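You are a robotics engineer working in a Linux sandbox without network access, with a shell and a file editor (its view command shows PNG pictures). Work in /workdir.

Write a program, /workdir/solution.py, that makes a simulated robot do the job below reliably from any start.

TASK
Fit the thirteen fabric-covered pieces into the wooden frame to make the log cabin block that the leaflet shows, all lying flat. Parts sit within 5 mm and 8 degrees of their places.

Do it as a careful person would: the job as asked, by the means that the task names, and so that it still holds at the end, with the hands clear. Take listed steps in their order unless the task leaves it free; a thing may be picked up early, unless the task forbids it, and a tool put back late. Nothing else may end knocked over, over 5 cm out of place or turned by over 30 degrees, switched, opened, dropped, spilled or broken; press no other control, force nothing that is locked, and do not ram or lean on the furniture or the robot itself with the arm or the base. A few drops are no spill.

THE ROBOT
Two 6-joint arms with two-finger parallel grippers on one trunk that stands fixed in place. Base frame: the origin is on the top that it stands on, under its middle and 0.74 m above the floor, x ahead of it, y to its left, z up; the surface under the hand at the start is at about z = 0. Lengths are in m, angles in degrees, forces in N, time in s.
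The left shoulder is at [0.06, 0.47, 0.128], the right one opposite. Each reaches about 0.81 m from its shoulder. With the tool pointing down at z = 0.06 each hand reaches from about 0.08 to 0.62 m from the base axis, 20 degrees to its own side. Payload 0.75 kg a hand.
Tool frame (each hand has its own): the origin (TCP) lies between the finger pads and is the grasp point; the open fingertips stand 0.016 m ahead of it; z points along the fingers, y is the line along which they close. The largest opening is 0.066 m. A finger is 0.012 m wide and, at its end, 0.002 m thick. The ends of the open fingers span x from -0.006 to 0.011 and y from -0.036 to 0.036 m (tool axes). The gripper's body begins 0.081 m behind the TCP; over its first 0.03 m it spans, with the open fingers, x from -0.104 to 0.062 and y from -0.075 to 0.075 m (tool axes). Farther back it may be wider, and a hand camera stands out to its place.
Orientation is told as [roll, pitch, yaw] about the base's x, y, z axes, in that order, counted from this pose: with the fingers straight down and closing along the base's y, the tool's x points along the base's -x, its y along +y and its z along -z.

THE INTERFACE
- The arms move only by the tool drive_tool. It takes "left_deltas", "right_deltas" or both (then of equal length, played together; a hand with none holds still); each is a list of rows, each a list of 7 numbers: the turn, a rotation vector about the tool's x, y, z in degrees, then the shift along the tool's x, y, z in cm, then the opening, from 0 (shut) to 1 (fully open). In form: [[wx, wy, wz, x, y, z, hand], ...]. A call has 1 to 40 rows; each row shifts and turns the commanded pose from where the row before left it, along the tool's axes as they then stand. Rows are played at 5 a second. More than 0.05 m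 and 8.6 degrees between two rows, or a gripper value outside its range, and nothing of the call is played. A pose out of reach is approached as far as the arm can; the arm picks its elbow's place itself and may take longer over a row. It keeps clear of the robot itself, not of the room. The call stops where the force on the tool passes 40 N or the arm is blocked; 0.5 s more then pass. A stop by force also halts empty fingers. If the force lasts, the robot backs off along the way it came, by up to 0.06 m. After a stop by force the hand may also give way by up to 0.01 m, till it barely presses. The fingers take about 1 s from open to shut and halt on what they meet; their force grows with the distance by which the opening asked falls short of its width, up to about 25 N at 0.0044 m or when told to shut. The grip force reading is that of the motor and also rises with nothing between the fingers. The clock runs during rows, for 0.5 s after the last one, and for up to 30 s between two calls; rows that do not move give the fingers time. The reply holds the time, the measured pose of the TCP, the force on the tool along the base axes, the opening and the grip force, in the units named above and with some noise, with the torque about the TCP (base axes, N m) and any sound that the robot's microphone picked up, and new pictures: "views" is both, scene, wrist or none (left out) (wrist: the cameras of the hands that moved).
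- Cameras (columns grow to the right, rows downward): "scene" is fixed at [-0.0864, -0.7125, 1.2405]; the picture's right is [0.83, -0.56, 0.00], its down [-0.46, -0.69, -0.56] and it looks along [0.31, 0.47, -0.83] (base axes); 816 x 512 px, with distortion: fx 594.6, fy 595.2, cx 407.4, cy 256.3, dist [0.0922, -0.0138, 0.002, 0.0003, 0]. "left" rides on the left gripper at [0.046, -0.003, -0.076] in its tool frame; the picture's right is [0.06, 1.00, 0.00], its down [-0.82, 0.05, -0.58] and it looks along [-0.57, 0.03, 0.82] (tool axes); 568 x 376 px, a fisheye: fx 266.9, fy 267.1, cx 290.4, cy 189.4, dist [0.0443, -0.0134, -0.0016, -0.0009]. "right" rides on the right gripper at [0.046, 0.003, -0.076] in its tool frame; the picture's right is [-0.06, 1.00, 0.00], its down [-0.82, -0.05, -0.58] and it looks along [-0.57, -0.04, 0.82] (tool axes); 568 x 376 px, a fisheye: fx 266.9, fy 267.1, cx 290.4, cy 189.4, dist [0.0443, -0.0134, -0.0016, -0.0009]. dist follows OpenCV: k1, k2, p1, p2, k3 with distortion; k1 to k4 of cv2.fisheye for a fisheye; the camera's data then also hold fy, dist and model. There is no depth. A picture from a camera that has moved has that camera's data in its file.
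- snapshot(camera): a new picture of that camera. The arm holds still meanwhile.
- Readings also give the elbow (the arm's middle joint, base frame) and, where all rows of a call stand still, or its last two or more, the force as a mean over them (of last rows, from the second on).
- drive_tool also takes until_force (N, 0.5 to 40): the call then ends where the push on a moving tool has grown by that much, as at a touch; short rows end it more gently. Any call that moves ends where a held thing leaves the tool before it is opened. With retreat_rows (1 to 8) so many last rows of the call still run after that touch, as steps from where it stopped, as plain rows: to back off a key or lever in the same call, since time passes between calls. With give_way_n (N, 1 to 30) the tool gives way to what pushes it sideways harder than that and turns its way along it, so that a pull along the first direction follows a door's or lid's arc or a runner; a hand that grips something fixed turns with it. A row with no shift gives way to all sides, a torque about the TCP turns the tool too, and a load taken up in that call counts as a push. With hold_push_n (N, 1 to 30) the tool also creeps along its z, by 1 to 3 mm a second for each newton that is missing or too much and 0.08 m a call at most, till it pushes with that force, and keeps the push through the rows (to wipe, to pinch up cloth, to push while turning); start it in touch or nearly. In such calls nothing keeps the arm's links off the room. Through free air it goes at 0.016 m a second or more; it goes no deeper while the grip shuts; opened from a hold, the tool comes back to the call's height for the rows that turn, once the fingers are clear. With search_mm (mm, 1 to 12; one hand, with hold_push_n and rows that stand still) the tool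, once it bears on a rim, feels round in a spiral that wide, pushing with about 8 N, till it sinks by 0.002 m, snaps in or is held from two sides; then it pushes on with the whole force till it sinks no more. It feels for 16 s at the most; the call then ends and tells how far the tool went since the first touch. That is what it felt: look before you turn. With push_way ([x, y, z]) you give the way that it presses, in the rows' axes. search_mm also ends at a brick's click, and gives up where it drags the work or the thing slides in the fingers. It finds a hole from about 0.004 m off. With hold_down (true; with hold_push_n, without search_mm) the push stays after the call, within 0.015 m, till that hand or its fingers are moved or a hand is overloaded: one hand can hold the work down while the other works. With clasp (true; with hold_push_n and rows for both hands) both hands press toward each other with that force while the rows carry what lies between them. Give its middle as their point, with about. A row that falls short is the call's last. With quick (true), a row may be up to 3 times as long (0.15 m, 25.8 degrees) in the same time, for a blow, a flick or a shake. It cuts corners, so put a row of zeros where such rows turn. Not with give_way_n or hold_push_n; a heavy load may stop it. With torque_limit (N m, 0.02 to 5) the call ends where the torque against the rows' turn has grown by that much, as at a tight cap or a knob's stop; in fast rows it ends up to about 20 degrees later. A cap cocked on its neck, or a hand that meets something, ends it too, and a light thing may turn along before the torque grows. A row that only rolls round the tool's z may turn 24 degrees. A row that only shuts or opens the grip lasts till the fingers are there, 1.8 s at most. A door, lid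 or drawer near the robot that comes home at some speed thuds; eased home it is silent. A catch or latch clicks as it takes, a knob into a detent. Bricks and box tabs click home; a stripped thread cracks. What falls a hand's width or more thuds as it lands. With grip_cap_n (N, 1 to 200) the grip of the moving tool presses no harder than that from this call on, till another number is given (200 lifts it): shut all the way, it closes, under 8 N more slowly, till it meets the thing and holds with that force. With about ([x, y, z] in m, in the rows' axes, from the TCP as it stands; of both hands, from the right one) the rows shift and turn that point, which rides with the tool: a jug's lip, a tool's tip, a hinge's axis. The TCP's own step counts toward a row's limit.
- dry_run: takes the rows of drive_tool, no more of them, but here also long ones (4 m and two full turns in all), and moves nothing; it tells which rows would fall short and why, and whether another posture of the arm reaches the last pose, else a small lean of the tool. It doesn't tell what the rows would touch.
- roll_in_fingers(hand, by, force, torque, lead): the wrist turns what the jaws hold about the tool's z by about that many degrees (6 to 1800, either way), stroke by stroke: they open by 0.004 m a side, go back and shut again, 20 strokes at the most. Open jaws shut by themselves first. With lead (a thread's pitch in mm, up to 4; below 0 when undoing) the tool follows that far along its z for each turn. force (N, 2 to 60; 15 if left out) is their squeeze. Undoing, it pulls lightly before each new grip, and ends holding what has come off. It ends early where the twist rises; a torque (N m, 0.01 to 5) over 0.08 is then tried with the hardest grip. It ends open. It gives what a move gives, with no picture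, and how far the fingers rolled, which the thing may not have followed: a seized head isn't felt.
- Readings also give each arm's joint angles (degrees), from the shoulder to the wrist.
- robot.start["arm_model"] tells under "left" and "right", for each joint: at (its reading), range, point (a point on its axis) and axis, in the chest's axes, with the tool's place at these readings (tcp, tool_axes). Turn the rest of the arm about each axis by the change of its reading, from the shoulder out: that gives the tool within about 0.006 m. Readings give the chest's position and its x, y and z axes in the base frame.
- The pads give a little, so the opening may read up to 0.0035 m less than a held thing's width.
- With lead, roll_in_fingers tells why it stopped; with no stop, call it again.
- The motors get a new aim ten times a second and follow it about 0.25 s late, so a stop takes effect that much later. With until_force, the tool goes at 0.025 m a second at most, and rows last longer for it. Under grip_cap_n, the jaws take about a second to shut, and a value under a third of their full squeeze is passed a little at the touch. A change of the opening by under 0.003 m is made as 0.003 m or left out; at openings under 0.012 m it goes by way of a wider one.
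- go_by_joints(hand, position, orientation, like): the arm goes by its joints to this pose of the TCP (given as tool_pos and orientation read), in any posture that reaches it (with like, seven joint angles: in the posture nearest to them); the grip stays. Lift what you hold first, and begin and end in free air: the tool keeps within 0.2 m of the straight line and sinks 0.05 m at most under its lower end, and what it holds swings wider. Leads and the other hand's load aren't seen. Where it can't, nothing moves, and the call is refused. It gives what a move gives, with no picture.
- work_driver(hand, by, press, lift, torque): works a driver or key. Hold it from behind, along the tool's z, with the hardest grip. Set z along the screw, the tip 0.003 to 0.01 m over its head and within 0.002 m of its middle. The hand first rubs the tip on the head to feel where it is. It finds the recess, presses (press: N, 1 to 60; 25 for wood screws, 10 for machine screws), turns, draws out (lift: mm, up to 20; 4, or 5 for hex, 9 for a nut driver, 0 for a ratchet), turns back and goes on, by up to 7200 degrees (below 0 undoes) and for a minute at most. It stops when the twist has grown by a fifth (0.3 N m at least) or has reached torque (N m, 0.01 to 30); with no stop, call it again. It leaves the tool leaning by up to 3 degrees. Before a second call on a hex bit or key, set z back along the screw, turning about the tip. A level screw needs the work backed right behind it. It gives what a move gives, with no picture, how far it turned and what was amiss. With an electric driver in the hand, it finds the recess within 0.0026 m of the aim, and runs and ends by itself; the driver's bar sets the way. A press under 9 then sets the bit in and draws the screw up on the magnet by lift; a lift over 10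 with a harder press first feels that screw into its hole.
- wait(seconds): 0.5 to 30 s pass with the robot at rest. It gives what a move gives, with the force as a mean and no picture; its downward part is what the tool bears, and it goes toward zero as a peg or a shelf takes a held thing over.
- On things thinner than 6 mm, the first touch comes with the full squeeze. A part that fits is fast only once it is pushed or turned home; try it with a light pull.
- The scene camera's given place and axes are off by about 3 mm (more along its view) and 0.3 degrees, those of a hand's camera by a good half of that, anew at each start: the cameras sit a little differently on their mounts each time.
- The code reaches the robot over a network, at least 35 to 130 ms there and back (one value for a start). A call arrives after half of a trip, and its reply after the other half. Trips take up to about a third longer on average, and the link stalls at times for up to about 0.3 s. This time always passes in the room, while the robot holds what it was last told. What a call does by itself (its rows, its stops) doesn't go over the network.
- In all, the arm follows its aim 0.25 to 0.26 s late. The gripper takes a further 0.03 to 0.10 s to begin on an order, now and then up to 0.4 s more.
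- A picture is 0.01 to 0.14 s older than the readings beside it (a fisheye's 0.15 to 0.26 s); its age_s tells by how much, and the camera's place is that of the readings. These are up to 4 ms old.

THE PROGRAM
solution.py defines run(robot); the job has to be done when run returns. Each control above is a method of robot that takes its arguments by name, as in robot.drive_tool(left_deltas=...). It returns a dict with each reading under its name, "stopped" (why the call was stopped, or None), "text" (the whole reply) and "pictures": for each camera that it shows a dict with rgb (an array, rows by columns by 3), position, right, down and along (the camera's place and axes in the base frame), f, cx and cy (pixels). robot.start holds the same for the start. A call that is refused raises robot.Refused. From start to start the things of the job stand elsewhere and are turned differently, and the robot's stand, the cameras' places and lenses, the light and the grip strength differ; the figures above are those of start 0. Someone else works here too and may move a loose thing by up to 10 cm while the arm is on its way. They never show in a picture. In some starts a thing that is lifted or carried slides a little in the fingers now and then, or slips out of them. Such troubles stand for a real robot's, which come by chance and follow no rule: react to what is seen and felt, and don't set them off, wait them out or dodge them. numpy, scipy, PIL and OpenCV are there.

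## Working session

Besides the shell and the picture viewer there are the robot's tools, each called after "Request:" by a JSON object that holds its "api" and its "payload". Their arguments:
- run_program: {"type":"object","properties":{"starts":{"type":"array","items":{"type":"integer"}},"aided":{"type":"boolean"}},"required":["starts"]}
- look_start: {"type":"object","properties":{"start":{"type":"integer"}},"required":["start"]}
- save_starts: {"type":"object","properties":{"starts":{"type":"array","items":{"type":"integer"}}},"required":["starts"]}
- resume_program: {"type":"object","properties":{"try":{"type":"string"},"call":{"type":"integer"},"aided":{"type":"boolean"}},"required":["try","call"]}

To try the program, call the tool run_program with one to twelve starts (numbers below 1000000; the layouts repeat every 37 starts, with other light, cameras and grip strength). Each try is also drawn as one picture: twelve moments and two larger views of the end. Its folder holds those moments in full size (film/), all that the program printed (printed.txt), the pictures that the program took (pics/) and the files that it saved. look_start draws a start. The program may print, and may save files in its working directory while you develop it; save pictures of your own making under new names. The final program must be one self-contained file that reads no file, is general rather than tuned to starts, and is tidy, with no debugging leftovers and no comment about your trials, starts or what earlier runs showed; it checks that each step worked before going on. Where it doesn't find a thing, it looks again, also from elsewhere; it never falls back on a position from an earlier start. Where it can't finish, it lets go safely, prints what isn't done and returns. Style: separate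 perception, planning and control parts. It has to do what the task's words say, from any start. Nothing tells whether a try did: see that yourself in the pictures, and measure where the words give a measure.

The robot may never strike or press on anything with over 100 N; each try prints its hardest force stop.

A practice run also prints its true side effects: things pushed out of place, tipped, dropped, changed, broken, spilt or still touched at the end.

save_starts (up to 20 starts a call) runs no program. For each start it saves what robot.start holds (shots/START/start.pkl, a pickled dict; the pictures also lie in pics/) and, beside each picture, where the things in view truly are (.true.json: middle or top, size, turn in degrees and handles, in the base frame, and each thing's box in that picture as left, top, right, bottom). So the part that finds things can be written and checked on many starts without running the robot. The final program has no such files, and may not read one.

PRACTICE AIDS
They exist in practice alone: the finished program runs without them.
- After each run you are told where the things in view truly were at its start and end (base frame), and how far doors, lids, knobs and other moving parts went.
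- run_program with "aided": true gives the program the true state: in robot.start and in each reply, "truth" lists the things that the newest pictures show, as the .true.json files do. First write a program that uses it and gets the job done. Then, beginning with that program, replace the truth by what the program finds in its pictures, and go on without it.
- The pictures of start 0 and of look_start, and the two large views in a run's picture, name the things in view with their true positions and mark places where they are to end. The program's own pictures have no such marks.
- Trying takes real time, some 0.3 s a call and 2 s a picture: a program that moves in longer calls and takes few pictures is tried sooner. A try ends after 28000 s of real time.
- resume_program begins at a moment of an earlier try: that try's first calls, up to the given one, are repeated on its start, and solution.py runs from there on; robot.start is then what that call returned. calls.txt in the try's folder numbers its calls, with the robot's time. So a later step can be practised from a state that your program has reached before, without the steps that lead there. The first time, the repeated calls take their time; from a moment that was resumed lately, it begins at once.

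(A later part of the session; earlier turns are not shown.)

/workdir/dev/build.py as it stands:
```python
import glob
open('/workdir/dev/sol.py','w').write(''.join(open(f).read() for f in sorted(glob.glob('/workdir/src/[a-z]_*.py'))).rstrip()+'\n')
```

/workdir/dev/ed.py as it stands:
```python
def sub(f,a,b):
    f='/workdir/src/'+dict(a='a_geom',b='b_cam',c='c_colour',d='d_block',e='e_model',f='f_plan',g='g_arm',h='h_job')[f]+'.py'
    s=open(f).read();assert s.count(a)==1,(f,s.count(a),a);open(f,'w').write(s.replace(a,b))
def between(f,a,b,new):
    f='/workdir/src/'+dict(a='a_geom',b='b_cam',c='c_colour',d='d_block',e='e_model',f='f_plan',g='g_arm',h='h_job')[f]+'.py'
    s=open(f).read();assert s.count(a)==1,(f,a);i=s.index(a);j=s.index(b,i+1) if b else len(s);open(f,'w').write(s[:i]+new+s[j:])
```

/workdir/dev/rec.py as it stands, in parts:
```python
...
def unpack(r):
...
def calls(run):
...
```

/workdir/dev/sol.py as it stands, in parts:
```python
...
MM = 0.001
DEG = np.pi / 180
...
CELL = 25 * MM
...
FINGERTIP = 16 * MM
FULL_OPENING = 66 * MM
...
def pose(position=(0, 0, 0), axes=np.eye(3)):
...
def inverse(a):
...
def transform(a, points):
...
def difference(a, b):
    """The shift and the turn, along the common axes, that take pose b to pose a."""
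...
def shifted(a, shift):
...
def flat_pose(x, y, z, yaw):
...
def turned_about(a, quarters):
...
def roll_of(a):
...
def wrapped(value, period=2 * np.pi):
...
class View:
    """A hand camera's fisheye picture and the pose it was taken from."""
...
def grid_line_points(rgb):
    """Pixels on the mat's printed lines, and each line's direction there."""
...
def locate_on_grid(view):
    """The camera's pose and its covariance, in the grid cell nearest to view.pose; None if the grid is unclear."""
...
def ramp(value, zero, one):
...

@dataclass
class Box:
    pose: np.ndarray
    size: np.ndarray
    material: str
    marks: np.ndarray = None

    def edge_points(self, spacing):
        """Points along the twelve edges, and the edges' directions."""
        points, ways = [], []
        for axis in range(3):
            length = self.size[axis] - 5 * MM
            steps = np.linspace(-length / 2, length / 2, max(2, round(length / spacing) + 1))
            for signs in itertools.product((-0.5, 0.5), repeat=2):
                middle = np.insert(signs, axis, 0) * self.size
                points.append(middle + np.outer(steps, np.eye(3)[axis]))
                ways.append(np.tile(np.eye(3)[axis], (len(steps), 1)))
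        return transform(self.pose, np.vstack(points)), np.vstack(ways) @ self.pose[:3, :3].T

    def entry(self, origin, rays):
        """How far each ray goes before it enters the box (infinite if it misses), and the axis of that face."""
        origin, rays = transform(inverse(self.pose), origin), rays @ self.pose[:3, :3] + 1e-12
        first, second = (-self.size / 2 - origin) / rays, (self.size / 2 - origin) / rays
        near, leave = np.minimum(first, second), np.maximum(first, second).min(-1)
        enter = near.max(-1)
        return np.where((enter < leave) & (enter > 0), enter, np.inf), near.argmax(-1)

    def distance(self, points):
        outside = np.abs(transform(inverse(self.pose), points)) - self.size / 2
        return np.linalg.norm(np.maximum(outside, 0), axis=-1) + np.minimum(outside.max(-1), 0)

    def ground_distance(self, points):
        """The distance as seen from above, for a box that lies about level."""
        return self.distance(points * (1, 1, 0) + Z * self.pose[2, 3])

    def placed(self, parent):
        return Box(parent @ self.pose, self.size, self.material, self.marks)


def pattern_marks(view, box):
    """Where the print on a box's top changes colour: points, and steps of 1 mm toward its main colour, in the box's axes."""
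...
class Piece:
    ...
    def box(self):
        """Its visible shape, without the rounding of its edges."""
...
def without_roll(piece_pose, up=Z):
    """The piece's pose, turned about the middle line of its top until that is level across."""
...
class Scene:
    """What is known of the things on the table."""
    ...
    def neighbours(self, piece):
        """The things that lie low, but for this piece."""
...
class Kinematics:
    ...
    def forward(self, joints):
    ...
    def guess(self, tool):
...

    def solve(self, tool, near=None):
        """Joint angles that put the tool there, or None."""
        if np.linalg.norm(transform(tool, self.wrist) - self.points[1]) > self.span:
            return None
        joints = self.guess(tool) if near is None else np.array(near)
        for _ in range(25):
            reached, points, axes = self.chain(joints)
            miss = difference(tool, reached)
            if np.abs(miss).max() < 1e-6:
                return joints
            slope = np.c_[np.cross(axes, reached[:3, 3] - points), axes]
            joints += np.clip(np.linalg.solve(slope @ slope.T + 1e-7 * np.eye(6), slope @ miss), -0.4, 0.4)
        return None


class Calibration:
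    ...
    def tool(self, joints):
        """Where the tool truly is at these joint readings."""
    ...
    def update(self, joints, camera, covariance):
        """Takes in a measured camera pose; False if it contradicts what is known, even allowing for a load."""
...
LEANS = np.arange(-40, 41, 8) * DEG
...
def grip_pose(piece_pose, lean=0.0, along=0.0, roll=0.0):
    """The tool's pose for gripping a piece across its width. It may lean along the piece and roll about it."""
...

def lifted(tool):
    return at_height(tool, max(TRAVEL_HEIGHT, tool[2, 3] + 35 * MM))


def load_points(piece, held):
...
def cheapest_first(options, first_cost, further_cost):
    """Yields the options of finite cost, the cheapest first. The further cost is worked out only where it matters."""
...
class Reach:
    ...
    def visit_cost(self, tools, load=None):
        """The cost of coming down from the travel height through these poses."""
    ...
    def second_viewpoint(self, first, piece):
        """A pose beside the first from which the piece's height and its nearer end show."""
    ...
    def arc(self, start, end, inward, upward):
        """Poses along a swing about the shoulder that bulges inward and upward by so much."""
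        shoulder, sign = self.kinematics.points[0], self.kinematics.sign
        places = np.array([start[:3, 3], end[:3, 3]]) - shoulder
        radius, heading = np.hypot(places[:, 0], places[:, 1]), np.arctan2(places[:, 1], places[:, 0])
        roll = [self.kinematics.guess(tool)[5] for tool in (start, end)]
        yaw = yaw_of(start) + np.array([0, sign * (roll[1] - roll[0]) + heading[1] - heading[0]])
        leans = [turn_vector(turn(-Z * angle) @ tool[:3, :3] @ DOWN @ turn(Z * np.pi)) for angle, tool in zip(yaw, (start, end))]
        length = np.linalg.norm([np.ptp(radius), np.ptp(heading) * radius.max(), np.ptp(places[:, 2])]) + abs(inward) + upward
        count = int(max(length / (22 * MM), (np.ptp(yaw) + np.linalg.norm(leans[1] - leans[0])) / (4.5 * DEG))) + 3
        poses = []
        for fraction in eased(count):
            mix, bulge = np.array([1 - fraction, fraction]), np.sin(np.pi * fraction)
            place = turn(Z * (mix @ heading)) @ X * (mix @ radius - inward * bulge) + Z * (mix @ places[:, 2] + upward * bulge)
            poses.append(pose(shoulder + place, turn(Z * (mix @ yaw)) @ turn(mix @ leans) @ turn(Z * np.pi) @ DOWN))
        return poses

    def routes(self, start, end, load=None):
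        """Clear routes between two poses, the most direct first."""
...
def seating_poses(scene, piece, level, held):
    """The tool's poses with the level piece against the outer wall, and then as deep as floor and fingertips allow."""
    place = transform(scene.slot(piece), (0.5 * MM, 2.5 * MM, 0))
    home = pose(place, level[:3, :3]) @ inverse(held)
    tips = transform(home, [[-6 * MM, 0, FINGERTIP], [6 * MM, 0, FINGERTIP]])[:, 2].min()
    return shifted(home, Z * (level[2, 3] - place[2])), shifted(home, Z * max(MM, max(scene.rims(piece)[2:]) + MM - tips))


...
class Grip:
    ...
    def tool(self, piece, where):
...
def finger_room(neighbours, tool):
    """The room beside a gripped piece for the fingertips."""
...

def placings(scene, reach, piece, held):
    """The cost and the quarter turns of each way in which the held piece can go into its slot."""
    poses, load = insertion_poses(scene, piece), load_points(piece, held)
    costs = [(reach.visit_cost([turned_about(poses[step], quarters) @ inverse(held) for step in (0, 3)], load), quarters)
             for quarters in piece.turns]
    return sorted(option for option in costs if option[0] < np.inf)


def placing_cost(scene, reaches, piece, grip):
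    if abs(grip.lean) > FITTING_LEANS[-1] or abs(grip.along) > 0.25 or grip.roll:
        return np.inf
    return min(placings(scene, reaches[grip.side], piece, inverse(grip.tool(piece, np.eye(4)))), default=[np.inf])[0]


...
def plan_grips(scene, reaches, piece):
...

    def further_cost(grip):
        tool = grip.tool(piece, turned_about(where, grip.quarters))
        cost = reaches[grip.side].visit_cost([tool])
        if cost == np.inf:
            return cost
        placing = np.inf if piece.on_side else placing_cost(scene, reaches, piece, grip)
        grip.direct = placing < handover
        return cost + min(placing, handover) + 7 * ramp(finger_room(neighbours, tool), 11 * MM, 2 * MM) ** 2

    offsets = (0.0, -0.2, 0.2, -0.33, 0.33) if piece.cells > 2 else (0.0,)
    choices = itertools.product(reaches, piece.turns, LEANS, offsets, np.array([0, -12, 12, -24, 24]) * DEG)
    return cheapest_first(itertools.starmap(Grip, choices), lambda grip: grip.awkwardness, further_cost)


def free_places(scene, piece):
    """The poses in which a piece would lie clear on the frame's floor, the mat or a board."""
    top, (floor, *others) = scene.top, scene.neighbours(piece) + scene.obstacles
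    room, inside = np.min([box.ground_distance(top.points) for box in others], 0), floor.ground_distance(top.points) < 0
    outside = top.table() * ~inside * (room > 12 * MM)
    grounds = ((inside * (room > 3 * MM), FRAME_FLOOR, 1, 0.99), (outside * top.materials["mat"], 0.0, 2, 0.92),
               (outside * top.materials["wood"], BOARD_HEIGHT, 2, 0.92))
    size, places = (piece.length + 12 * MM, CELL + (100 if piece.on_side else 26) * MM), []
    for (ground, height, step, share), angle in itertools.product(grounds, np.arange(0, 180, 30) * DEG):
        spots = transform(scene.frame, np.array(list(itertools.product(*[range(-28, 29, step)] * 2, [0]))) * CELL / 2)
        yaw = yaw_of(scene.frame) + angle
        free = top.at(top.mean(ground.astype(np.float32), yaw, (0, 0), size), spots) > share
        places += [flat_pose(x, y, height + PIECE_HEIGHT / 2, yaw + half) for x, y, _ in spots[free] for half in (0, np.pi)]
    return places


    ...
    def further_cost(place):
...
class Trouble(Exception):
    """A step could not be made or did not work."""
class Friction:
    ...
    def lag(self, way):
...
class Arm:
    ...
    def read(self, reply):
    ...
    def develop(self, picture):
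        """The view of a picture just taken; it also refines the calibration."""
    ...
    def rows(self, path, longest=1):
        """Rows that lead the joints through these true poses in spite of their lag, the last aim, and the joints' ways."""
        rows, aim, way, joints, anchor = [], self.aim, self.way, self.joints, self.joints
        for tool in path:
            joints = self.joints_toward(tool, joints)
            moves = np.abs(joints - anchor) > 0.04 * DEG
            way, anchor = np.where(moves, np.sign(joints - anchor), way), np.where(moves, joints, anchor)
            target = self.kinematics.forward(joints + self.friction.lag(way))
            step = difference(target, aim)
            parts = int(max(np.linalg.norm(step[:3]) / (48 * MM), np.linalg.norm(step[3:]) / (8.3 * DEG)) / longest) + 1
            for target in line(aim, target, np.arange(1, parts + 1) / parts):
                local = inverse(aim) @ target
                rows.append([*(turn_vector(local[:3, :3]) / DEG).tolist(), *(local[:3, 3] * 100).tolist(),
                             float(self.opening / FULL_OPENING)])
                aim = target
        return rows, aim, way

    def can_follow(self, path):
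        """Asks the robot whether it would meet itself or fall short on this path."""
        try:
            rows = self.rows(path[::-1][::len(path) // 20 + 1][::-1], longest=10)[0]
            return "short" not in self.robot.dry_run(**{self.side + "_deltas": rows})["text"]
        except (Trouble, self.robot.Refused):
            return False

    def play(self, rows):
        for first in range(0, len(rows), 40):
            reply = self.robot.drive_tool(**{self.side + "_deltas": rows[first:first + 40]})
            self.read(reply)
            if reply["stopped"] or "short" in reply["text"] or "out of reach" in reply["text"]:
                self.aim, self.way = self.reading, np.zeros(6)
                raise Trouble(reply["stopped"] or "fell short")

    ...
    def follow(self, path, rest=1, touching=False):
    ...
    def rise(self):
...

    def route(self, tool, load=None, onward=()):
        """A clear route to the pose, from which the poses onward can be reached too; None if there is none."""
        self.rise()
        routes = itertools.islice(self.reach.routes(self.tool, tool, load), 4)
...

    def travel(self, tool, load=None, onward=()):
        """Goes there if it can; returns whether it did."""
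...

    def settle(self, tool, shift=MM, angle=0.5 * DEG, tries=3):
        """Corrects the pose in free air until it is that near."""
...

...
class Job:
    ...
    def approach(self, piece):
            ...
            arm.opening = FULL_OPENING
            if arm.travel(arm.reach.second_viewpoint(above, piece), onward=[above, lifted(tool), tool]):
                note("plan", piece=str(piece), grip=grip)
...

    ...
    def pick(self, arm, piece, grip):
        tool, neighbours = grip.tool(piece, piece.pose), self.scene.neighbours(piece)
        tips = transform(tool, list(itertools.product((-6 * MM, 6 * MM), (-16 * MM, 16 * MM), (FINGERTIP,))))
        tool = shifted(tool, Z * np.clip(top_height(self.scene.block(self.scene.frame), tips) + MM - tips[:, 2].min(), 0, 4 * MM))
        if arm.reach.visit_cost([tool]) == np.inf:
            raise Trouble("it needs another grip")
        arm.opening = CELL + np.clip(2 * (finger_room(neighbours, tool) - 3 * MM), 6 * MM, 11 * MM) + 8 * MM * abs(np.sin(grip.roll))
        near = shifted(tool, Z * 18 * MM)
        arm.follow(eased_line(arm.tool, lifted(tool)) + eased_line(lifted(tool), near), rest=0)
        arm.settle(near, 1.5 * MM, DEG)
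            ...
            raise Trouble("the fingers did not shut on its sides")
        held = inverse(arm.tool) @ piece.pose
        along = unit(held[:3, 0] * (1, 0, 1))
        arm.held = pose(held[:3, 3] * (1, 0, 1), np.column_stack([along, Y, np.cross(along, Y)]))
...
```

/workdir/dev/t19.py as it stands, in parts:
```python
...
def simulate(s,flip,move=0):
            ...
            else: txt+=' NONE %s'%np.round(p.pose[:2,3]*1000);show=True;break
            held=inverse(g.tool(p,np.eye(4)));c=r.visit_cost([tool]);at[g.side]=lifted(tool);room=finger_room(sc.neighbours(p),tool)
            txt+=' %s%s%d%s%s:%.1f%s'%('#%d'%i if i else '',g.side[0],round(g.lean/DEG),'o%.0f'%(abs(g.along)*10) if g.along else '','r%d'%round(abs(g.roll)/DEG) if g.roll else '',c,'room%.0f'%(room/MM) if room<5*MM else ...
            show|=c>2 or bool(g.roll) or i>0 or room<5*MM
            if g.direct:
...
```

View /workdir/v/a.jpg

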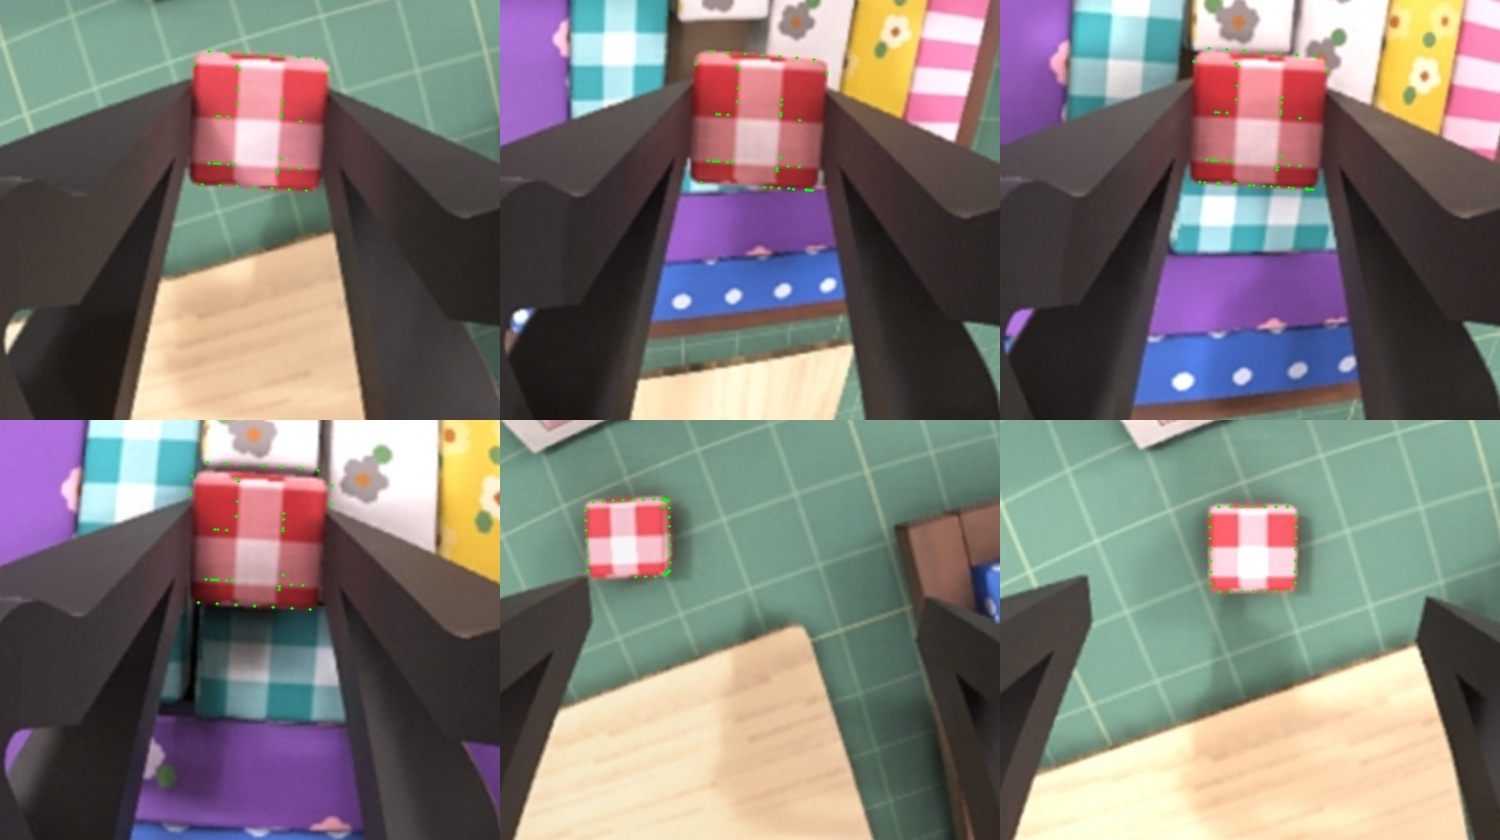

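```bash
cd /workdir && dev/show 014_start59 583 630 'held'; dev/show 014_start72 36 52; dev/show 014_start37 720 748; dev/show 014_start56 480 504;  dev/show 014_start42 490 545 step; dev/show 014_start43 510 532; dev/show 014_start50 480 500
```

```text
583 t890 frame q0.87 n259 g1 [-0.2  0.0 -0.1| 0.11 -0.02 -0.08]
585 t892 frame q0.92 n286 g1 [ 0.1  0.0 -0.0| 0.06 -0.07 -0.20]
586 t894 step above [ 0.1  0.3 -0.2|-0.21 -0.08  0.36] F[12. 12. -1.]
588 t897 step dipped [-0.2 -0.1 -0.7| 0.03 -0.16 -0.09] F[-0. -1.  2.]
589 t899 step pushed [-3.9 -1.1 -0.2|-0.38  0.57 -0.20] F[-15. -13.   2.]
592 t904 step level [-1.6  0.2  3.5| 0.39 -0.21 -0.06] F[-8. -6.  9.]
593 t905 step beside [-0.9  0.3  1.6| 0.47  0.13  0.40] F[10.  8. -3.]
594 t906 step home [-1.6 -0.6  0.3| 0.40  0.31  0.04] F[-8. -7.  0.]
596 t907 frame q0.91 n285 g1 [ 1.4 -1.9 -0.2| 0.12 -0.06  0.02]
596 t907 inside misfit=[ 2.7 19.4 18.7]
598 t910 frame q0.86 n296 g1 [ 0.4 -0.1 -0.3| 0.04 -0.00 -0.19]
600 t913 frame q0.92 n280 g1 [ 0.2 -0.1 -0.3| 0.19  0.11 -0.02]
601 t915 step above [-0.0 -0.6  0.2|-0.21  0.22 -0.01] F[-11. -10.  -1.]
602 t917 step dipped [-0.4  1.2  1.1| 0.28 -0.30  0.22] F[2. 1. 4.]
603 t919 step pushed [-3.3 -2.2 -0.6|-0.44  0.58 -0.16] F[-18. -14.   3.]
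607 t924 step level [-1.9 -0.7  1.1| 0.09  0.21 -0.13] F[-10.  -7.   7.]
608 t926 step beside [ 0.3 -0.2  2.7| 0.17  0.12 -0.07] F[11.  7. -3.]
609 t926 step home [-0.7 -0.3  0.4| 0.34  0.03  0.17] F[2. 1. 3.]
611 t927 frame q0.90 n284 g1 [ 1.0 -2.2 -0.2| 0.05 -0.06 -0.03]
611 t927 inside misfit=[ 2.2 18.  17.2]
613 t930 frame q0.89 n317 g1 [ 0.1 -0.1 -0.3| 0.08 -0.21  0.11]
615 t933 frame q0.91 n275 g1 [ 0.0 -0.2 -0.1| 0.11 -0.05  0.07]
616 t935 step above [-0.2 -0.3 -1.1| 0.05  0.06  0.05] F[-8. -7.  0.]
618 t939 step dipped [-0.3  0.3 -0.9|-0.03 -0.03  0.31] F[4. 2. 3.]
619 t941 step pushed [-3.3 -1.4  0.3|-0.30  0.59 -0.38] F[-16. -13.   2.]
622 t946 step level [-1.2 -1.3  4.1| 0.14 -0.08 -0.35] F[-17. -10.  11.]
623 t947 step beside [ 0.4 -0.9  3.4| 0.14 -0.27 -0.12] F[ 9.  7. -2.]
628 t950 step home [-0.6 -0.7 -2.4|-0.09  0.24 -0.18] F[-3. -3.  3.]
630 t951 frame q0.90 n287 g1 [ 0.5 -0.9 -0.2| 0.05  0.01  0.09]
630 t951 inside misfit=[ 1.4 15.7 15. ]

38 t51 find frame q0.95 [321.  70.] 0.1
38 t51 find frame q0.90 [321.  71.] 0.1
38 t51 find frame q0.94 [320.  70.] 0.0
38 t51 find leaflet q0.86 [514.  35.] 5.9
38 t51 survey missing []
40 t84 plan blue 7 left direct 1 lean -8 along 0.00 roll 0
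43 t86 piece q0.47 n114 g11 [ 0.4  0.8 -0.3| 3.05 -0.08 -0.17] c0.74
46 t91 trouble piece=blue 7 why=stopped in row 4 (left hand): the force on the tool passed its limit at 40 N (the readings are from after t
49 t95 plan blue 7 left direct 1 lean -8 along 0.00 roll 0
52 t98 piece q0.56 n99 g11 [-3.8 -17.8  0.9|-1.05  0.71 -0.29] c-1.45
52 t98 trouble piece=blue 7 why=it is not where it was expected

722 t1179 frame q0.78 n602 g11 [ 0.2  0.1 -0.2| 0.18  0.11  0.04]
722 t1179 piece q0.92 n28 g11 [-0.0 -0.6 -0.0| 2.18  0.54 -0.38] c0.94
722 t1179 result piece=teal 2 misfit=[ 1.3  0.2 -0.3]
724 t1186 plan white 2 right direct 1 lean 0 along 0.00 roll 0
727 t1188 frame q0.86 n814 g11 [-0.4  0.1 -0.2| 0.20 -0.19 -0.01]
727 t1188 piece q0.99 n35 g11 [ 0.6  0.7 -0.7| 0.38 -0.45 -0.32] c0.92
727 t1188 result piece=white 2 misfit=[ 0.8 -0.5 -0.9]
729 t1196 plan red 1 right direct 1 lean 0 along 0.00 roll 0
732 t1198 frame q0.83 n708 g11 [ 0.2  0.2 -0.3| 0.13  0.14 -0.11]
732 t1198 piece q0.92 n47 g11 [-4.7  0.6  5.4|15.66 19.11 86.69] c0.99
733 t1205 trouble piece=red 1 why=fell short
745 t1205 trouble piece=red 1 why=no clear way to park an arm

483 t720 plan white 1 right direct 1 lean -8 along 0.00 roll 0
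486 t722 piece q0.97 n72 g11 [ 0.2  0.3 -1.0| 1.09  2.04  2.59] c0.97
491 t730 shut gap=0.0235 [ 0.4 -0.1  0.6|-0.11 -0.18  0.16]
493 t732 held q0.71 n31 g1 [ 1.2  0.4 -1.7|-0.01  2.71  0.06] hand [-0.2  0.4 20.8| 0.00 10.81 -0.06]
496 t736 frame q0.41 n119 g1 [-2.0 -3.6 -1.3|-0.22  0.16 -0.53]
496 t736 held q0.72 n39 g1 [-0.5 -0.1  0.5| 0.09 -1.19 -0.66] hand [ 0.2  0.4 20.3|-0.02  9.61  0.61]
502 t745 put down [-0.6 -0.6 -0.7|-0.18  0.16  0.22] at=[ 455. -111.   10.]
504 t748 trouble piece=white 1 why=the frame is not where it was

491 t740 plan white 1 right direct 1 lean -16 along 0.00 roll 0
494 t742 piece q0.95 n72 g11 [ 0.6  0.5 -1.4| 3.40  1.19  2.06] c0.85
498 t749 shut gap=0.0237 [ 0.2 -0.4 -0.5|-0.04 -0.12 -0.07]
500 t751 held q0.60 n25 g1 [ 1.7 -0.2 -1.5| 0.07  1.00  0.05] hand [-0.8 -0.2 19.9|-0.07 17.07 -0.04]
503 t756 frame q0.84 n238 g1 [-0.5 -1.0 -0.3| 0.09 -0.04  0.15]
503 t756 held q0.47 n22 g1 [-0.3  0.0  0.3| 0.02  0.96  0.03] hand [-0.6 -0.2 19.4|-0.01 18.03 -0.08]
505 t758 frame q0.86 n237 g1 [-0.1 -0.0 -0.1| 0.17 -0.02  0.12]
505 t758 held q0.31 n13 g1 [-0.2  0.0  0.3|-0.15  1.21  0.14] hand [-0.5 -0.2 19.1| 0.14 19.24 -0.25]
505 t758 trouble piece=white 1 why=it does not sit in the fingers as it should
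512 t772 put down [ 1.0 -0.1 -0.4|-0.05  0.01 -0.19] at=[170.  21.  10.]
518 t792 plan white 1 left direct 1 lean -8 along 0.00 roll 0
521 t794 piece q0.96 n79 g11 [-0.5  2.0  0.8|-3.80 -3.39 -1.24] c1.00
525 t800 shut gap=0.0237 [-0.1 -0.5  0.3|-0.19  0.10  0.08]
527 t802 held q0.76 n33 g1 [ 1.4 -0.1 -1.5|-0.07  1.21 -0.05] hand [-0.4 -0.1 20.3| 0.07  9.39  0.04]
530 t808 frame q0.90 n235 g1 [ 0.2  2.3 -0.2|-0.13  0.07 -0.20]
530 t808 held q0.51 n26 g1 [-0.3  0.1  0.6| 0.17 -0.20 -0.54] hand [-0.2  0.0 19.7|-0.13  9.20  0.60]
532 t810 frame q0.90 n201 g1 [ 0.1 -0.1 -0.2|-0.24  0.08 -0.18]
532 t810 held q0.59 n30 g1 [-0.3 -0.1  0.4|-0.01 -1.73  0.04] hand [-0.0 -0.1 19.3|-0.03  7.47  0.55]
542 t825 frame q0.86 n187 g1 [-0.3 -0.1 -0.0|-0.26 -0.04 -0.03]
542 t825 held q0.60 n29 g1 [ 1.6  0.1 -1.8|-0.07 11.09  0.58] hand [-1.3 -0.1 21.3|-0.06 18.56 -0.03]
542 t825 inside misfit=[6.4 8.8 8.8]
544 t828 frame q0.88 n207 g1 [ 0.1  0.1 -0.1|-0.18 -0.04  0.09]
544 t828 held q0.55 n27 g1 [-0.4  0.2  0.3| 0.10  2.32 -0.51] hand [-1.1  0.1 20.9|-0.01 20.88  0.48]

512 t786 frame q0.90 n750 g11 [ 0.1  0.2 -0.0| 0.27 -0.12 -0.14]
512 t786 piece q0.92 n62 g11 [-0.6  0.8  1.1|-0.03 -1.10  1.55] c0.91
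512 t786 result piece=white 1 misfit=[1.2 1.3 1.3]
517 t804 plan red 1 left direct 1 lean 8 along 0.00 roll 0
520 t806 piece q1.00 n69 g11 [-0.3  0.5  0.5| 3.39 -1.04  2.59] c1.00
523 t811 shut gap=0.0 [ 0.8  0.9 -1.1| 0.23 -0.26  0.32]
523 t811 trouble piece=red 1 why=the fingers did not shut on its sides
527 t816 plan red 1 left direct 1 lean 8 along 0.00 roll 0
530 t818 piece q0.00 n0 g11 [ 0.0  0.0  0.0| 0.00  0.00 -0.00] c0.00
530 t818 trouble piece=red 1 why=it is not where it was expected

482 t735 frame q0.88 n699 g11 [ 0.2 -0.1 -0.1| 0.10 -0.25  0.04]
482 t735 piece q1.00 n131 g11 [ 0.6  1.1 -0.1| 2.53  0.66  1.05] c0.95
482 t735 result piece=teal 2 misfit=[ 1.2 -0.4  0.1]
484 t739 plan white 2 left direct 1 lean 0 along 0.00 roll 0
487 t741 piece q0.94 n89 g11 [-0.5 -0.1 -0.7|-1.47 -1.65 -0.14] c0.94
491 t747 shut gap=0.0 [-0.5  1.1  0.3| 0.12 -0.10  0.36]
491 t747 trouble piece=white 2 why=the fingers did not shut on its sides
495 t752 plan white 2 left direct 1 lean 0 along 0.00 roll 0
498 t754 piece q0.00 n0 g11 [ 2.7  0.0  0.2|-0.01  1.83  0.05] c0.00
498 t754 trouble piece=white 2 why=it is not where it was expected
```

```bash
cd /workdir/dev && python3 - <<'E'
import rec,re
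for run,a,b in(('014_start37',732,736),('014_start39',278,291),('014_start56',790,791)):
    for i,(n,k,r) in enumerate(rec.calls(run)):
        if a<=i<=b:
            t=r if isinstance(r,str) else r.get('text','')
            print(run,i,n,list(k)[0],len(list(k.values())[0]),t[:330].replace('\n',' | '))
            if isinstance(r,dict) and 'right_joint angles' in r: print('   ',r['left_joint angles'],r['right_joint angles'],r['right_tool_pos'],r['right_orientation'])
E
grep -E 'candidate yellow 4' ../runs/014_start39/notes.txt | head -4; rm -f ../v/a.jpg; python3 mont.py 1 1 ../runs/014_start56/n496_frame.jpg
```

```text
014_start37 732 snapshot camera 5 taken
014_start37 733 drive_tool right_deltas 30 clock: 1204.9 | left_tool_pos: [0.3158, 0.4705, 0.2388] | left_orientation: [-2.0, 0.3, -0.5] | left_force: [1.4, 0.4, 0.0] | left_moment: [-0.06, -0.03, 0.01] | left_finger_gap: 0.0657 | left_gripper_force: 0.0 | left_joint angles: [-1.7, -19.3, 0.0, 107.9, 2.0, 91.8, -2.2] | left_elbow: [0.017, 0.469, 0.431] | right_tool_pos: [0.3474, -0.0409, 
    [-1.7, -19.3, 0.0, 107.9, 2.0, 91.8, -2.2] [63.1, 30.1, 0.0, 76.5, -19.7, 67.5, -174.5] [0.3474, -0.0409, 0.0834] [18.4, 6.3, -114.7]
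014_start37 734 dry_run right_deltas 19 right hand would fall short: row 1, 2, 3, 4, 5, 6, 7, 8, 9, 10, 11, 12 (row 1: joint 6 at its end (1 is at the shoulder); short by 0.004 m and 2.0 degrees; another posture of the arm reaches the last pose)
014_start37 735 dry_run right_deltas 19 right hand would fall short: row 1, 2, 3, 4, 5, 6, 7, 8, 9, 10, 11, 12 (row 1: joint 6 at its end (1 is at the shoulder); short by 0.004 m and 2.0 degrees; another posture of the arm reaches the last pose)
014_start37 736 dry_run right_deltas 19 right hand would fall short: row 1, 2, 3, 4, 5, 6, 7, 8, 9, 10, 11, 12 (row 1: joint 6 at its end (1 is at the shoulder); short by 0.004 m and 2.0 degrees; another posture of the arm reaches the last pose)
014_start39 278 snapshot camera 5 taken
014_start39 279 dry_run right_deltas 15 right hand would fall short: row 14, 15 (row 14: the arm would meet the robot's body; short by 0.013 m and 0.0 degrees; no clear posture reaches the last pose from here; it does with the tool turned by [-9.0, 10.0, 7.0] degrees about the base axes)
014_start39 280 dry_run right_deltas 15 right hand would fall short: row 14, 15 (row 14: the arm would meet the robot's body; short by 0.013 m and 0.0 degrees; no clear posture reaches the last pose from here; it does with the tool turned by [-9.0, 10.0, 7.0] degrees about the base axes)
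014_start39 281 dry_run right_deltas 15 right hand would fall short: row 14, 15 (row 14: the arm would meet the robot's body; short by 0.013 m and 0.0 degrees; no clear posture reaches the last pose from here; it does with the tool turned by [-9.0, 10.0, 7.0] degrees about the base axes)
014_start39 282 dry_run right_deltas 15 right hand would fall short: row 14, 15 (row 14: the arm would meet the robot's body; short by 0.013 m and 0.0 degrees; no clear posture reaches the last pose from here; it does with the tool turned by [-9.0, 10.0, 7.0] degrees about the base axes)
014_start39 283 dry_run right_deltas 15 right hand would fall short: row 14, 15 (row 14: the arm would meet the robot's body; short by 0.006 m and 0.0 degrees; no clear posture reaches the last pose from here; it does with the tool turned by [-9.0, 10.0, 5.0] degrees about the base axes)
014_start39 284 dry_run right_deltas 15 right hand would fall short: row 14, 15 (row 14: the arm would meet the robot's body; short by 0.006 m and 0.0 degrees; no clear posture reaches the last pose from here; it does with the tool turned by [-9.0, 10.0, 5.0] degrees about the base axes)
014_start39 285 dry_run right_deltas 15 right hand would fall short: row 14, 15 (row 14: the arm would meet the robot's body; short by 0.006 m and 0.0 degrees; no clear posture reaches the last pose from here; it does with the tool turned by [-9.0, 10.0, 5.0] degrees about the base axes)
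014_start39 286 dry_run right_deltas 15 right hand would fall short: row 14, 15 (row 14: the arm would meet the robot's body; short by 0.006 m and 0.0 degrees; no clear posture reaches the last pose from here; it does with the tool turned by [-9.0, 10.0, 5.0] degrees about the base axes)
014_start39 287 dry_run right_deltas 16 right hand would fall short: row 15, 16 (row 15: the arm would meet the robot's body; short by 0.017 m and 0.0 degrees; no clear posture reaches the last pose from here; it does with the tool turned by [-8.0, 10.0, 8.0] degrees about the base axes)
014_start39 288 dry_run right_deltas 16 right hand would fall short: row 15, 16 (row 15: the arm would meet the robot's body; short by 0.019 m and 0.0 degrees; no clear posture reaches the last pose from here; it does with the tool turned by [-8.0, 10.0, 8.0] degrees about the base axes)
014_start39 289 dry_run right_deltas 16 right hand would fall short: row 15, 16 (row 15: the arm would meet the robot's body; short by 0.017 m and 0.0 degrees; no clear posture reaches the last pose from here; it does with the tool turned by [-8.0, 10.0, 8.0] degrees about the base axes)
014_start39 290 dry_run right_deltas 16 right hand would fall short: row 15, 16 (row 15: the arm would meet the robot's body; short by 0.017 m and 0.0 degrees; no clear posture reaches the last pose from here; it does with the tool turned by [-8.0, 10.0, 8.0] degrees about the base axes)
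014_start39 291 dry_run right_deltas 19 every row is in reach
014_start56 790 drive_tool right_deltas 1 clock: 1274.6 | left_tool_pos: [0.3161, 0.4753, 0.2425] | left_orientation: [2.0, -1.2, -0.8] | left_force: [1.1, 0.0, -0.1] | left_mean force: [1.32, -0.01, 0.09] | left_moment: [-0.01, -0.03, -0.03] | left_finger_gap: 0.066 | left_gripper_force: 0.1 | left_joint angles: [0.3, -20.2, 0.0, 107.9, -1.9, 91.1, -0.6] | left_elbow: [0.0121, 0.47, 0.4
    [0.3, -20.2, 0.0, 107.9, -1.9, 91.1, -0.6] [61.2, 39.0, 0.0, 65.5, -1.3, 79.1, 59.4] [0.3112, -0.0229, 0.0487] [-3.8, 0.7, 2.0]
014_start56 791 drive_tool right_deltas 1 clock: 1276.6 | left_tool_pos: [0.3161, 0.4753, 0.2425] | left_orientation: [2.0, -1.2, -0.8] | left_force: [0.7, -0.4, -0.1] | left_mean force: [1.32, 0.07, 0.01] | left_moment: [0.0, -0.01, -0.06] | left_finger_gap: 0.066 | left_gripper_force: 0.1 | left_joint angles: [0.3, -20.3, 0.0, 107.9, -1.9, 91.1, -0.6] | left_elbow: [0.0121, 0.47, 0.43]
    [0.3, -20.3, 0.0, 107.9, -1.9, 91.1, -0.6] [60.0, 39.0, 0.0, 65.5, -1.8, 79.6, 59.4] [0.3213, -0.0306, 0.0493] [-4.4, 0.5, 0.9]
38 t52 candidate yellow 4-cell piece [  23. -278.   10.] h0.73 q1.00 c0.85
38 t52 candidate yellow 4-cell piece [ 333. -163.   15.] h0.69 q0.66 c0.00
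328 t493 candidate yellow 4-cell piece [  23. -278.   10.] h0.77 q1.00 c0.84
328 t493 candidate yellow 4-cell piece [ 332. -163.   16.] h0.66 q0.60 c0.00
```

View /workdir/v/a.jpg

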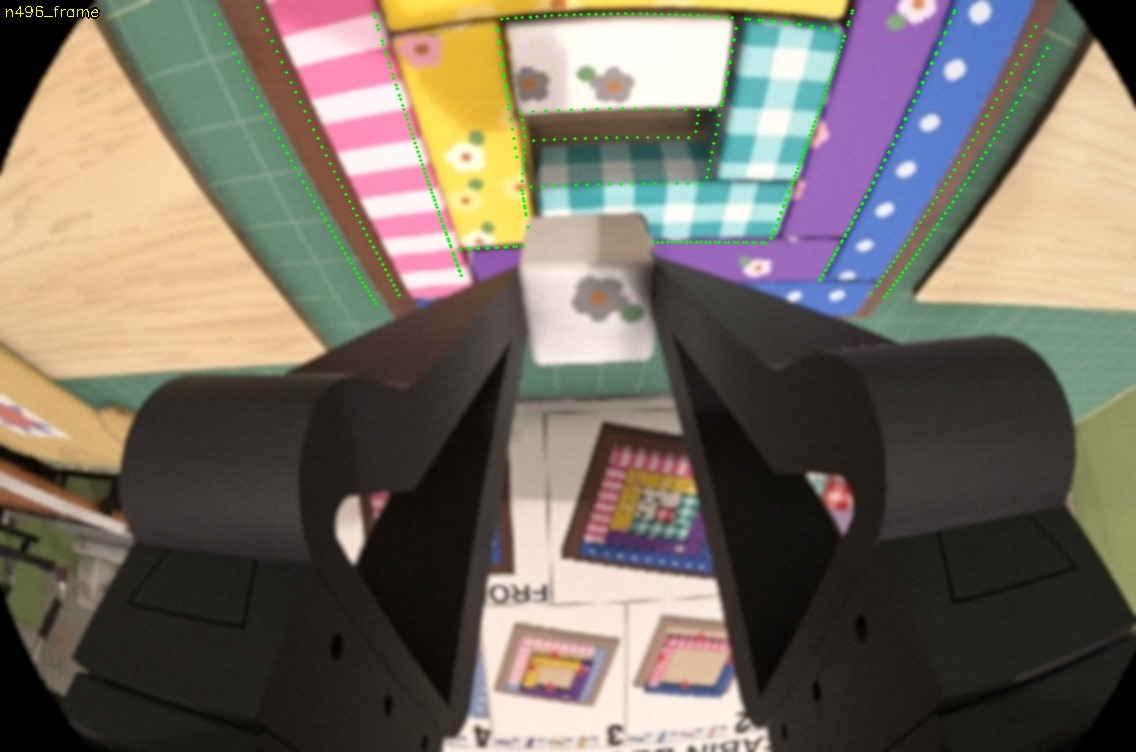

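```bash
cd /workdir/dev && cat /tmp/d1 /tmp/d2; ls ../v/dump; cat > t31.py <<'E'
"""grid innovations in a replay without the fits (fits replaced by none): uses only Arm.develop on logged pictures"""
import sys,rec
from viz import *
import sol
def go(run,show=None):
    it=rec.calls(run);st=rec.unpack(next(it)[2])
    class R: start=st
    sc=Scene();arms={s:Arm(R,s,sc) for s in('left','right')};out=[]
    for s,a in arms.items(): a.develop(st['pictures'][s])
    for i,(n,k,r) in enumerate(it,1):
        if n=='drive_tool' and isinstance(r,dict): arms[list(k)[0].split('_')[0]].read(r)
        if n=='snapshot':
            a=arms[k['camera']];v=View(rec.unpack(r)['pictures'][a.side]);v.pose=pred=a.tool@a.calibration.mount
            L=locate_on_grid(v);npts=len(grid_line_points(v.rgb)[0])
            if L is None: out.append((i,npts,None));continue
            d=difference(L[0],pred);ok=a.calibration.update(a.joints,*L);c=difference(a.tool@a.calibration.mount,pred)
            out.append((i,npts,d,np.sqrt(np.diag(L[1])),ok,c,a.gap))
    return out
if __name__=='__main__':
    for run in sys.argv[1:]:
        o=go(run);pickle.dump(o,open('../v/grid_%s.pkl'%run,'wb'));U=np.r_[[MM]*3,[DEG]*3]
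        print(run,len(o),'none',[e[0] for e in o if e[2] is None],'rejected',[e[0] for e in o if e[2] is not None and not e[4]])
        for e in o[12:]:
            if e[2] is not None and (abs(e[2][2])>2.5*MM or abs(e[2][:2]).max()>4*MM): print(' ',e[0],e[1],e[2]/U,'sd',e[3]/U,e[4])
E
python3 t31.py 014_start56
```

```text
012_start37.pkl
012_start39.pkl
012_start42.pkl
012_start43.pkl
012_start50.pkl
012_start56.pkl
012_start62.pkl
012_start67.pkl
012_start72.pkl
014_start56 176 none [] rejected [743]
  69 971 [ 0.38 -0.63 -2.62  0.09 -0.59 -0.02] sd [0.18 0.34 0.42 0.12 0.14 0.09] True
  218 414 [-2.04  1.52 -3.18 -1.26 -1.04  0.19] sd [0.6  0.81 0.75 0.45 0.29 0.07] True
  376 563 [ 1.3  -1.23  3.19  0.79  0.67 -0.28] sd [0.49 1.33 1.07 0.56 0.22 0.09] True
  496 267 [-1.04  4.38 -3.93 -1.88 -0.33  0.31] sd [1.04 1.96 0.53 0.39 0.33 0.31] True
  527 632 [-0.18 -0.1   4.95  0.99  0.23 -0.3 ] sd [0.56 0.42 0.38 0.07 0.1  0.03] True
  590 1290 [-2.61  1.29 -2.8  -0.49 -1.33 -0.09] sd [0.41 0.35 0.32 0.12 0.17 0.07] True
  743 698 [-1.55 -2.78 -4.39  1.49 -0.99 -0.32] sd [0.29 0.61 0.46 0.16 0.16 0.09] False
```

```bash
cd /workdir/dev && cp -r ../src ../v/src_014 && python3 - <<'E'
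from ed import *
between('f','@dataclass\nclass Grip','def placings','''@dataclass
class Grip:
    """How an arm takes a piece, and whether it carries it straight to its slot or puts it down for another grip.

    The tool may lean along the piece, grip it off its middle (by a share of its
    length), roll about it, and twist it round on the table as the fingers shut.
    """

    side: str
    quarters: int
    lean: float
    along: float = 0.0
    twist: float = 0.0
    roll: float = 0.0
    direct: bool = False

    @property
    def awkwardness(self):
        return (self.lean / (20 * DEG)) ** 2 + (self.along / 0.18) ** 2 + abs(self.twist) / (16 * DEG) + abs(self.roll) / (4 * DEG)

    @property
    def span(self):
        """The least opening that fits round the piece."""
        return CELL / np.cos(self.twist) + 20 * MM * abs(np.tan(self.twist)) + 8 * MM * abs(np.sin(self.roll))

    def gripped(self, piece, where):
        """The pose of a piece that lies there once the fingers have shut on it."""
        square = where if abs(roll_of(where)) > 6 * DEG else without_roll(where)
        return square @ flat_pose(self.along * piece.length, 0, 0, self.twist) @ pose(-X * self.along * piece.length)

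    def tool(self, piece, where):
        return grip_pose(self.gripped(piece, where), self.lean, self.along * piece.length, self.roll)

    def room(self, piece, where, neighbours):
        """The room for the fingertips beside the piece, and for the piece where it is twisted to."""
        points = transform(self.tool(piece, where), fingertips(self.span))
        if self.twist:
            points = np.vstack([points, load_points(piece, self.gripped(piece, where))])
        return min(box.distance(points).min() for box in neighbours if box.material != "wood")

    def opening(self, piece, where, neighbours):
        return min(FULL_OPENING, self.span + np.clip(2 * (self.room(piece, where, neighbours) - 3 * MM), 6 * MM, 11 * MM))


''')
sub('f','''def lifted(tool):''','''def fingertips(opening):
    return np.array(list(itertools.product((-6 * MM, 6 * MM), (-opening / 2, opening / 2), (FINGERTIP,))))


def lifted(tool):''')
sub('f','transform(home, [[-6 * MM, 0, FINGERTIP], [6 * MM, 0, FINGERTIP]])','transform(home, fingertips(0))')
sub('f','abs(grip.along) > 0.25 or grip.roll:','abs(grip.along) > 0.25 or grip.twist or grip.roll:')
between('f','    def further_cost(grip):','def free_places','''    def further_cost(grip):
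        turned = turned_about(where, grip.quarters)
        cost = reaches[grip.side].visit_cost([grip.tool(piece, turned)])
        if cost == np.inf:
            return cost
        placing = np.inf if piece.on_side else placing_cost(scene, reaches, piece, grip)
        grip.direct = placing < handover
        hides_tilt = piece.cells < 3 and grip.lean > 10 * DEG
        return cost + min(placing, handover) + hides_tilt + 7 * ramp(grip.room(piece, turned, neighbours), 11 * MM, 2 * MM) ** 2

    offsets = (0.0, -0.2, 0.2, -0.33, 0.33) if piece.cells > 2 else (0.0,)
    twists, rolls = np.array([0, -20, 20, -40, 40]) * DEG * (piece.cells > 1), np.array([0, -12, 12, -24, 24]) * DEG
    choices = itertools.product(reaches, piece.turns, LEANS, offsets, set(twists), rolls)
    return cheapest_first(itertools.starmap(Grip, choices), lambda grip: grip.awkwardness, further_cost)


''')
sub('f','''        roll = [self.kinematics.guess(tool)[5] for tool in (start, end)]
''','''        roll = [self.kinematics.wrist_roll(tool) for tool in (start, end)]
''')
sub('e','''    def solve(self, tool, near=None):''','''    def wrist_roll(self, tool):
        """The tool's yaw from the arm's heading, counted the way round that the last joint goes."""
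        rough, solved = self.guess(tool)[5], self.solve(tool)
        return rough if solved is None else solved[5] + wrapped(rough - solved[5])

    def solve(self, tool, near=None):''')
sub('e','''                return joints
            slope''','''                return wrapped(joints) if near is None else joints
            slope''')
sub('g','''            target = self.kinematics.forward(joints + self.friction.lag(way))
''','''            aimed = np.clip(joints + self.friction.lag(way), *(self.kinematics.limits + np.array([1, -1]) * DEG).T)
            if np.abs(aimed - joints).max() > 5 * DEG:
                raise Trouble("a joint is at its end")
            target = self.kinematics.forward(aimed)
''')
between('g','    def can_follow','    def play','''    def can_follow(self, path, onward=(), opening=None):
        """Asks the robot whether it would meet itself or fall short on this path, and onward with that opening."""
        try:
            rows = self.rows(path[::-1][::len(path) // 20 + 1][::-1] + list(onward), longest=10)[0]
            for row in rows[-len(onward):] if opening else ():
                row[6] = float(opening / FULL_OPENING)
            return "short" not in self.robot.dry_run(**{self.side + "_deltas": rows})["text"]
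        except (Trouble, self.robot.Refused):
            return False

''')
between('g','    def route(','    def settle','''    def travel(self, tool, load=None, onward=(), opening=None):
        """Goes there if there is a clear route from which the poses onward can be reached too; returns whether it did."""
        self.rise()
        for path in itertools.islice(self.reach.routes(self.tool, tool, load), 4):
            if self.can_follow(path, onward, opening):
                self.follow(path)
                return True
        return False

''')
sub('h','''            if arm.travel(arm.reach.second_viewpoint(above, piece), onward=[above, lifted(tool), tool]):''',
'''            opening = grip.opening(piece, expected, self.scene.neighbours(piece))
            if arm.travel(arm.reach.second_viewpoint(above, piece), None, [above, lifted(tool), tool], opening):''')
sub('h','''        tips = transform(tool, list(itertools.product((-6 * MM, 6 * MM), (-16 * MM, 16 * MM), (FINGERTIP,))))
''','''        opening = grip.opening(piece, piece.pose, neighbours)
        tips = transform(tool, fingertips(opening + MM))
''')
sub('h','''        arm.opening = CELL + np.clip(2 * (finger_room(neighbours, tool) - 3 * MM), 6 * MM, 11 * MM) + 8 * MM * abs(np.sin(grip.roll))
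        near = shifted(tool, Z * 18 * MM)
''','''        arm.opening, near = opening, shifted(tool, Z * 18 * MM)
''')
sub('h','''        held = inverse(arm.tool) @ piece.pose
''','''        piece.pose = grip.gripped(piece, piece.pose)
        held = inverse(arm.tool) @ piece.pose
''')
E
python3 build.py; sed -i "s/room=finger_room(sc.neighbours(p),tool)/room=g.room(p,turned_about(p.pose,g.quarters),sc.neighbours(p))/; s/held=inverse(g.tool(p,np.eye(4)));/held=inverse(g.tool(p,np.eye(4)))@g.gripped(p,np.eye(4));/; s/'r%d'%round(abs(g.roll)\/DEG) if g.roll else ''/('r%d'%round(abs(g.roll)\/DEG) if g.roll else '')+('t%d'%round(abs(g.twist)\/DEG) if g.twist else '')/; s/bool(g.roll)/bool(g.roll or g.twist)/" t19.py; sed -i "s/along %.2f roll %.0f'%(\(.*\)g.along,/along %.2f twist %.0f roll %.0f'%(\1g.along,g.twist\/DEG,/" wrap.py; timeout 500 python3 t19.py '[2,3,6,15,16,22,23,24,29,32]' 0;  cat /tmp/d1 /tmp/d2
```

```text
2 0 bl6 r0:0.0F l0:0.1>0.0|pu4 r-16r24t20:0.4F l0:0.1>0.0|re1 l0:0.0S l-24:0.0>0.4 24s
3 0 bl6 r-24:0.7F l0:0.0>0.0|pu4 r16t40:1.2F l0:0.0>0.0 13s
6 0 bl6 r0:0.0F l0:0.0>0.0|pu4 r0:0.0F l0:0.0>0.0|ye4 r24t40:0.7B r-8:0.0>0.3 16s
15 0 bl7 l0:0.0S l-24:0.0>0.7|bl6 r-24:0.6 NOROUTEF l-8:0.2>0.0|pu5 l24t20:0.8S r16:0.1>0.0 25s
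16 0 bl6 r0:0.0F l0:0.0>0.0|pu4 r16t40:1.6F l0:0.0>0.0|ye3 l16t40:1.2F r-8:0.0>0.0 22s
22 0 bl7 l0o2r12t20:1.6S l-16:0.0>0.3|bl6 r0:0.0F l0:0.0>0.0|pu4 r0:0.0F l0:0.0>0.0 21s
23 0 bl7 l0:0.0S l-24:0.0>0.7|pu4 r-8t20:2.0F r-8:0.0>0.3|ye3 l0:0.0S r16:0.5>0.0|re1 l-8:0.5S r8:0.0>0.0 43s
24 0 bl6 r0:0.0F l0:0.0>0.0|pu4 r0r12:0.2F l0:0.0>0.0 12s
29 0 bl6 r0:0.0F l0:0.0>0.0|pu4 r0r24:0.1F l0:0.0>0.0 18s
32 0 bl7 l8r12:0.7S r-16:0.8>0.0|pu5 l0:0.0S l-24:0.0>0.5|ye3 l0:0.0S r16:0.0>0.0 29s
014_start59 753 
014_start37 781 
014_start43 684 
014_start62 788 
```

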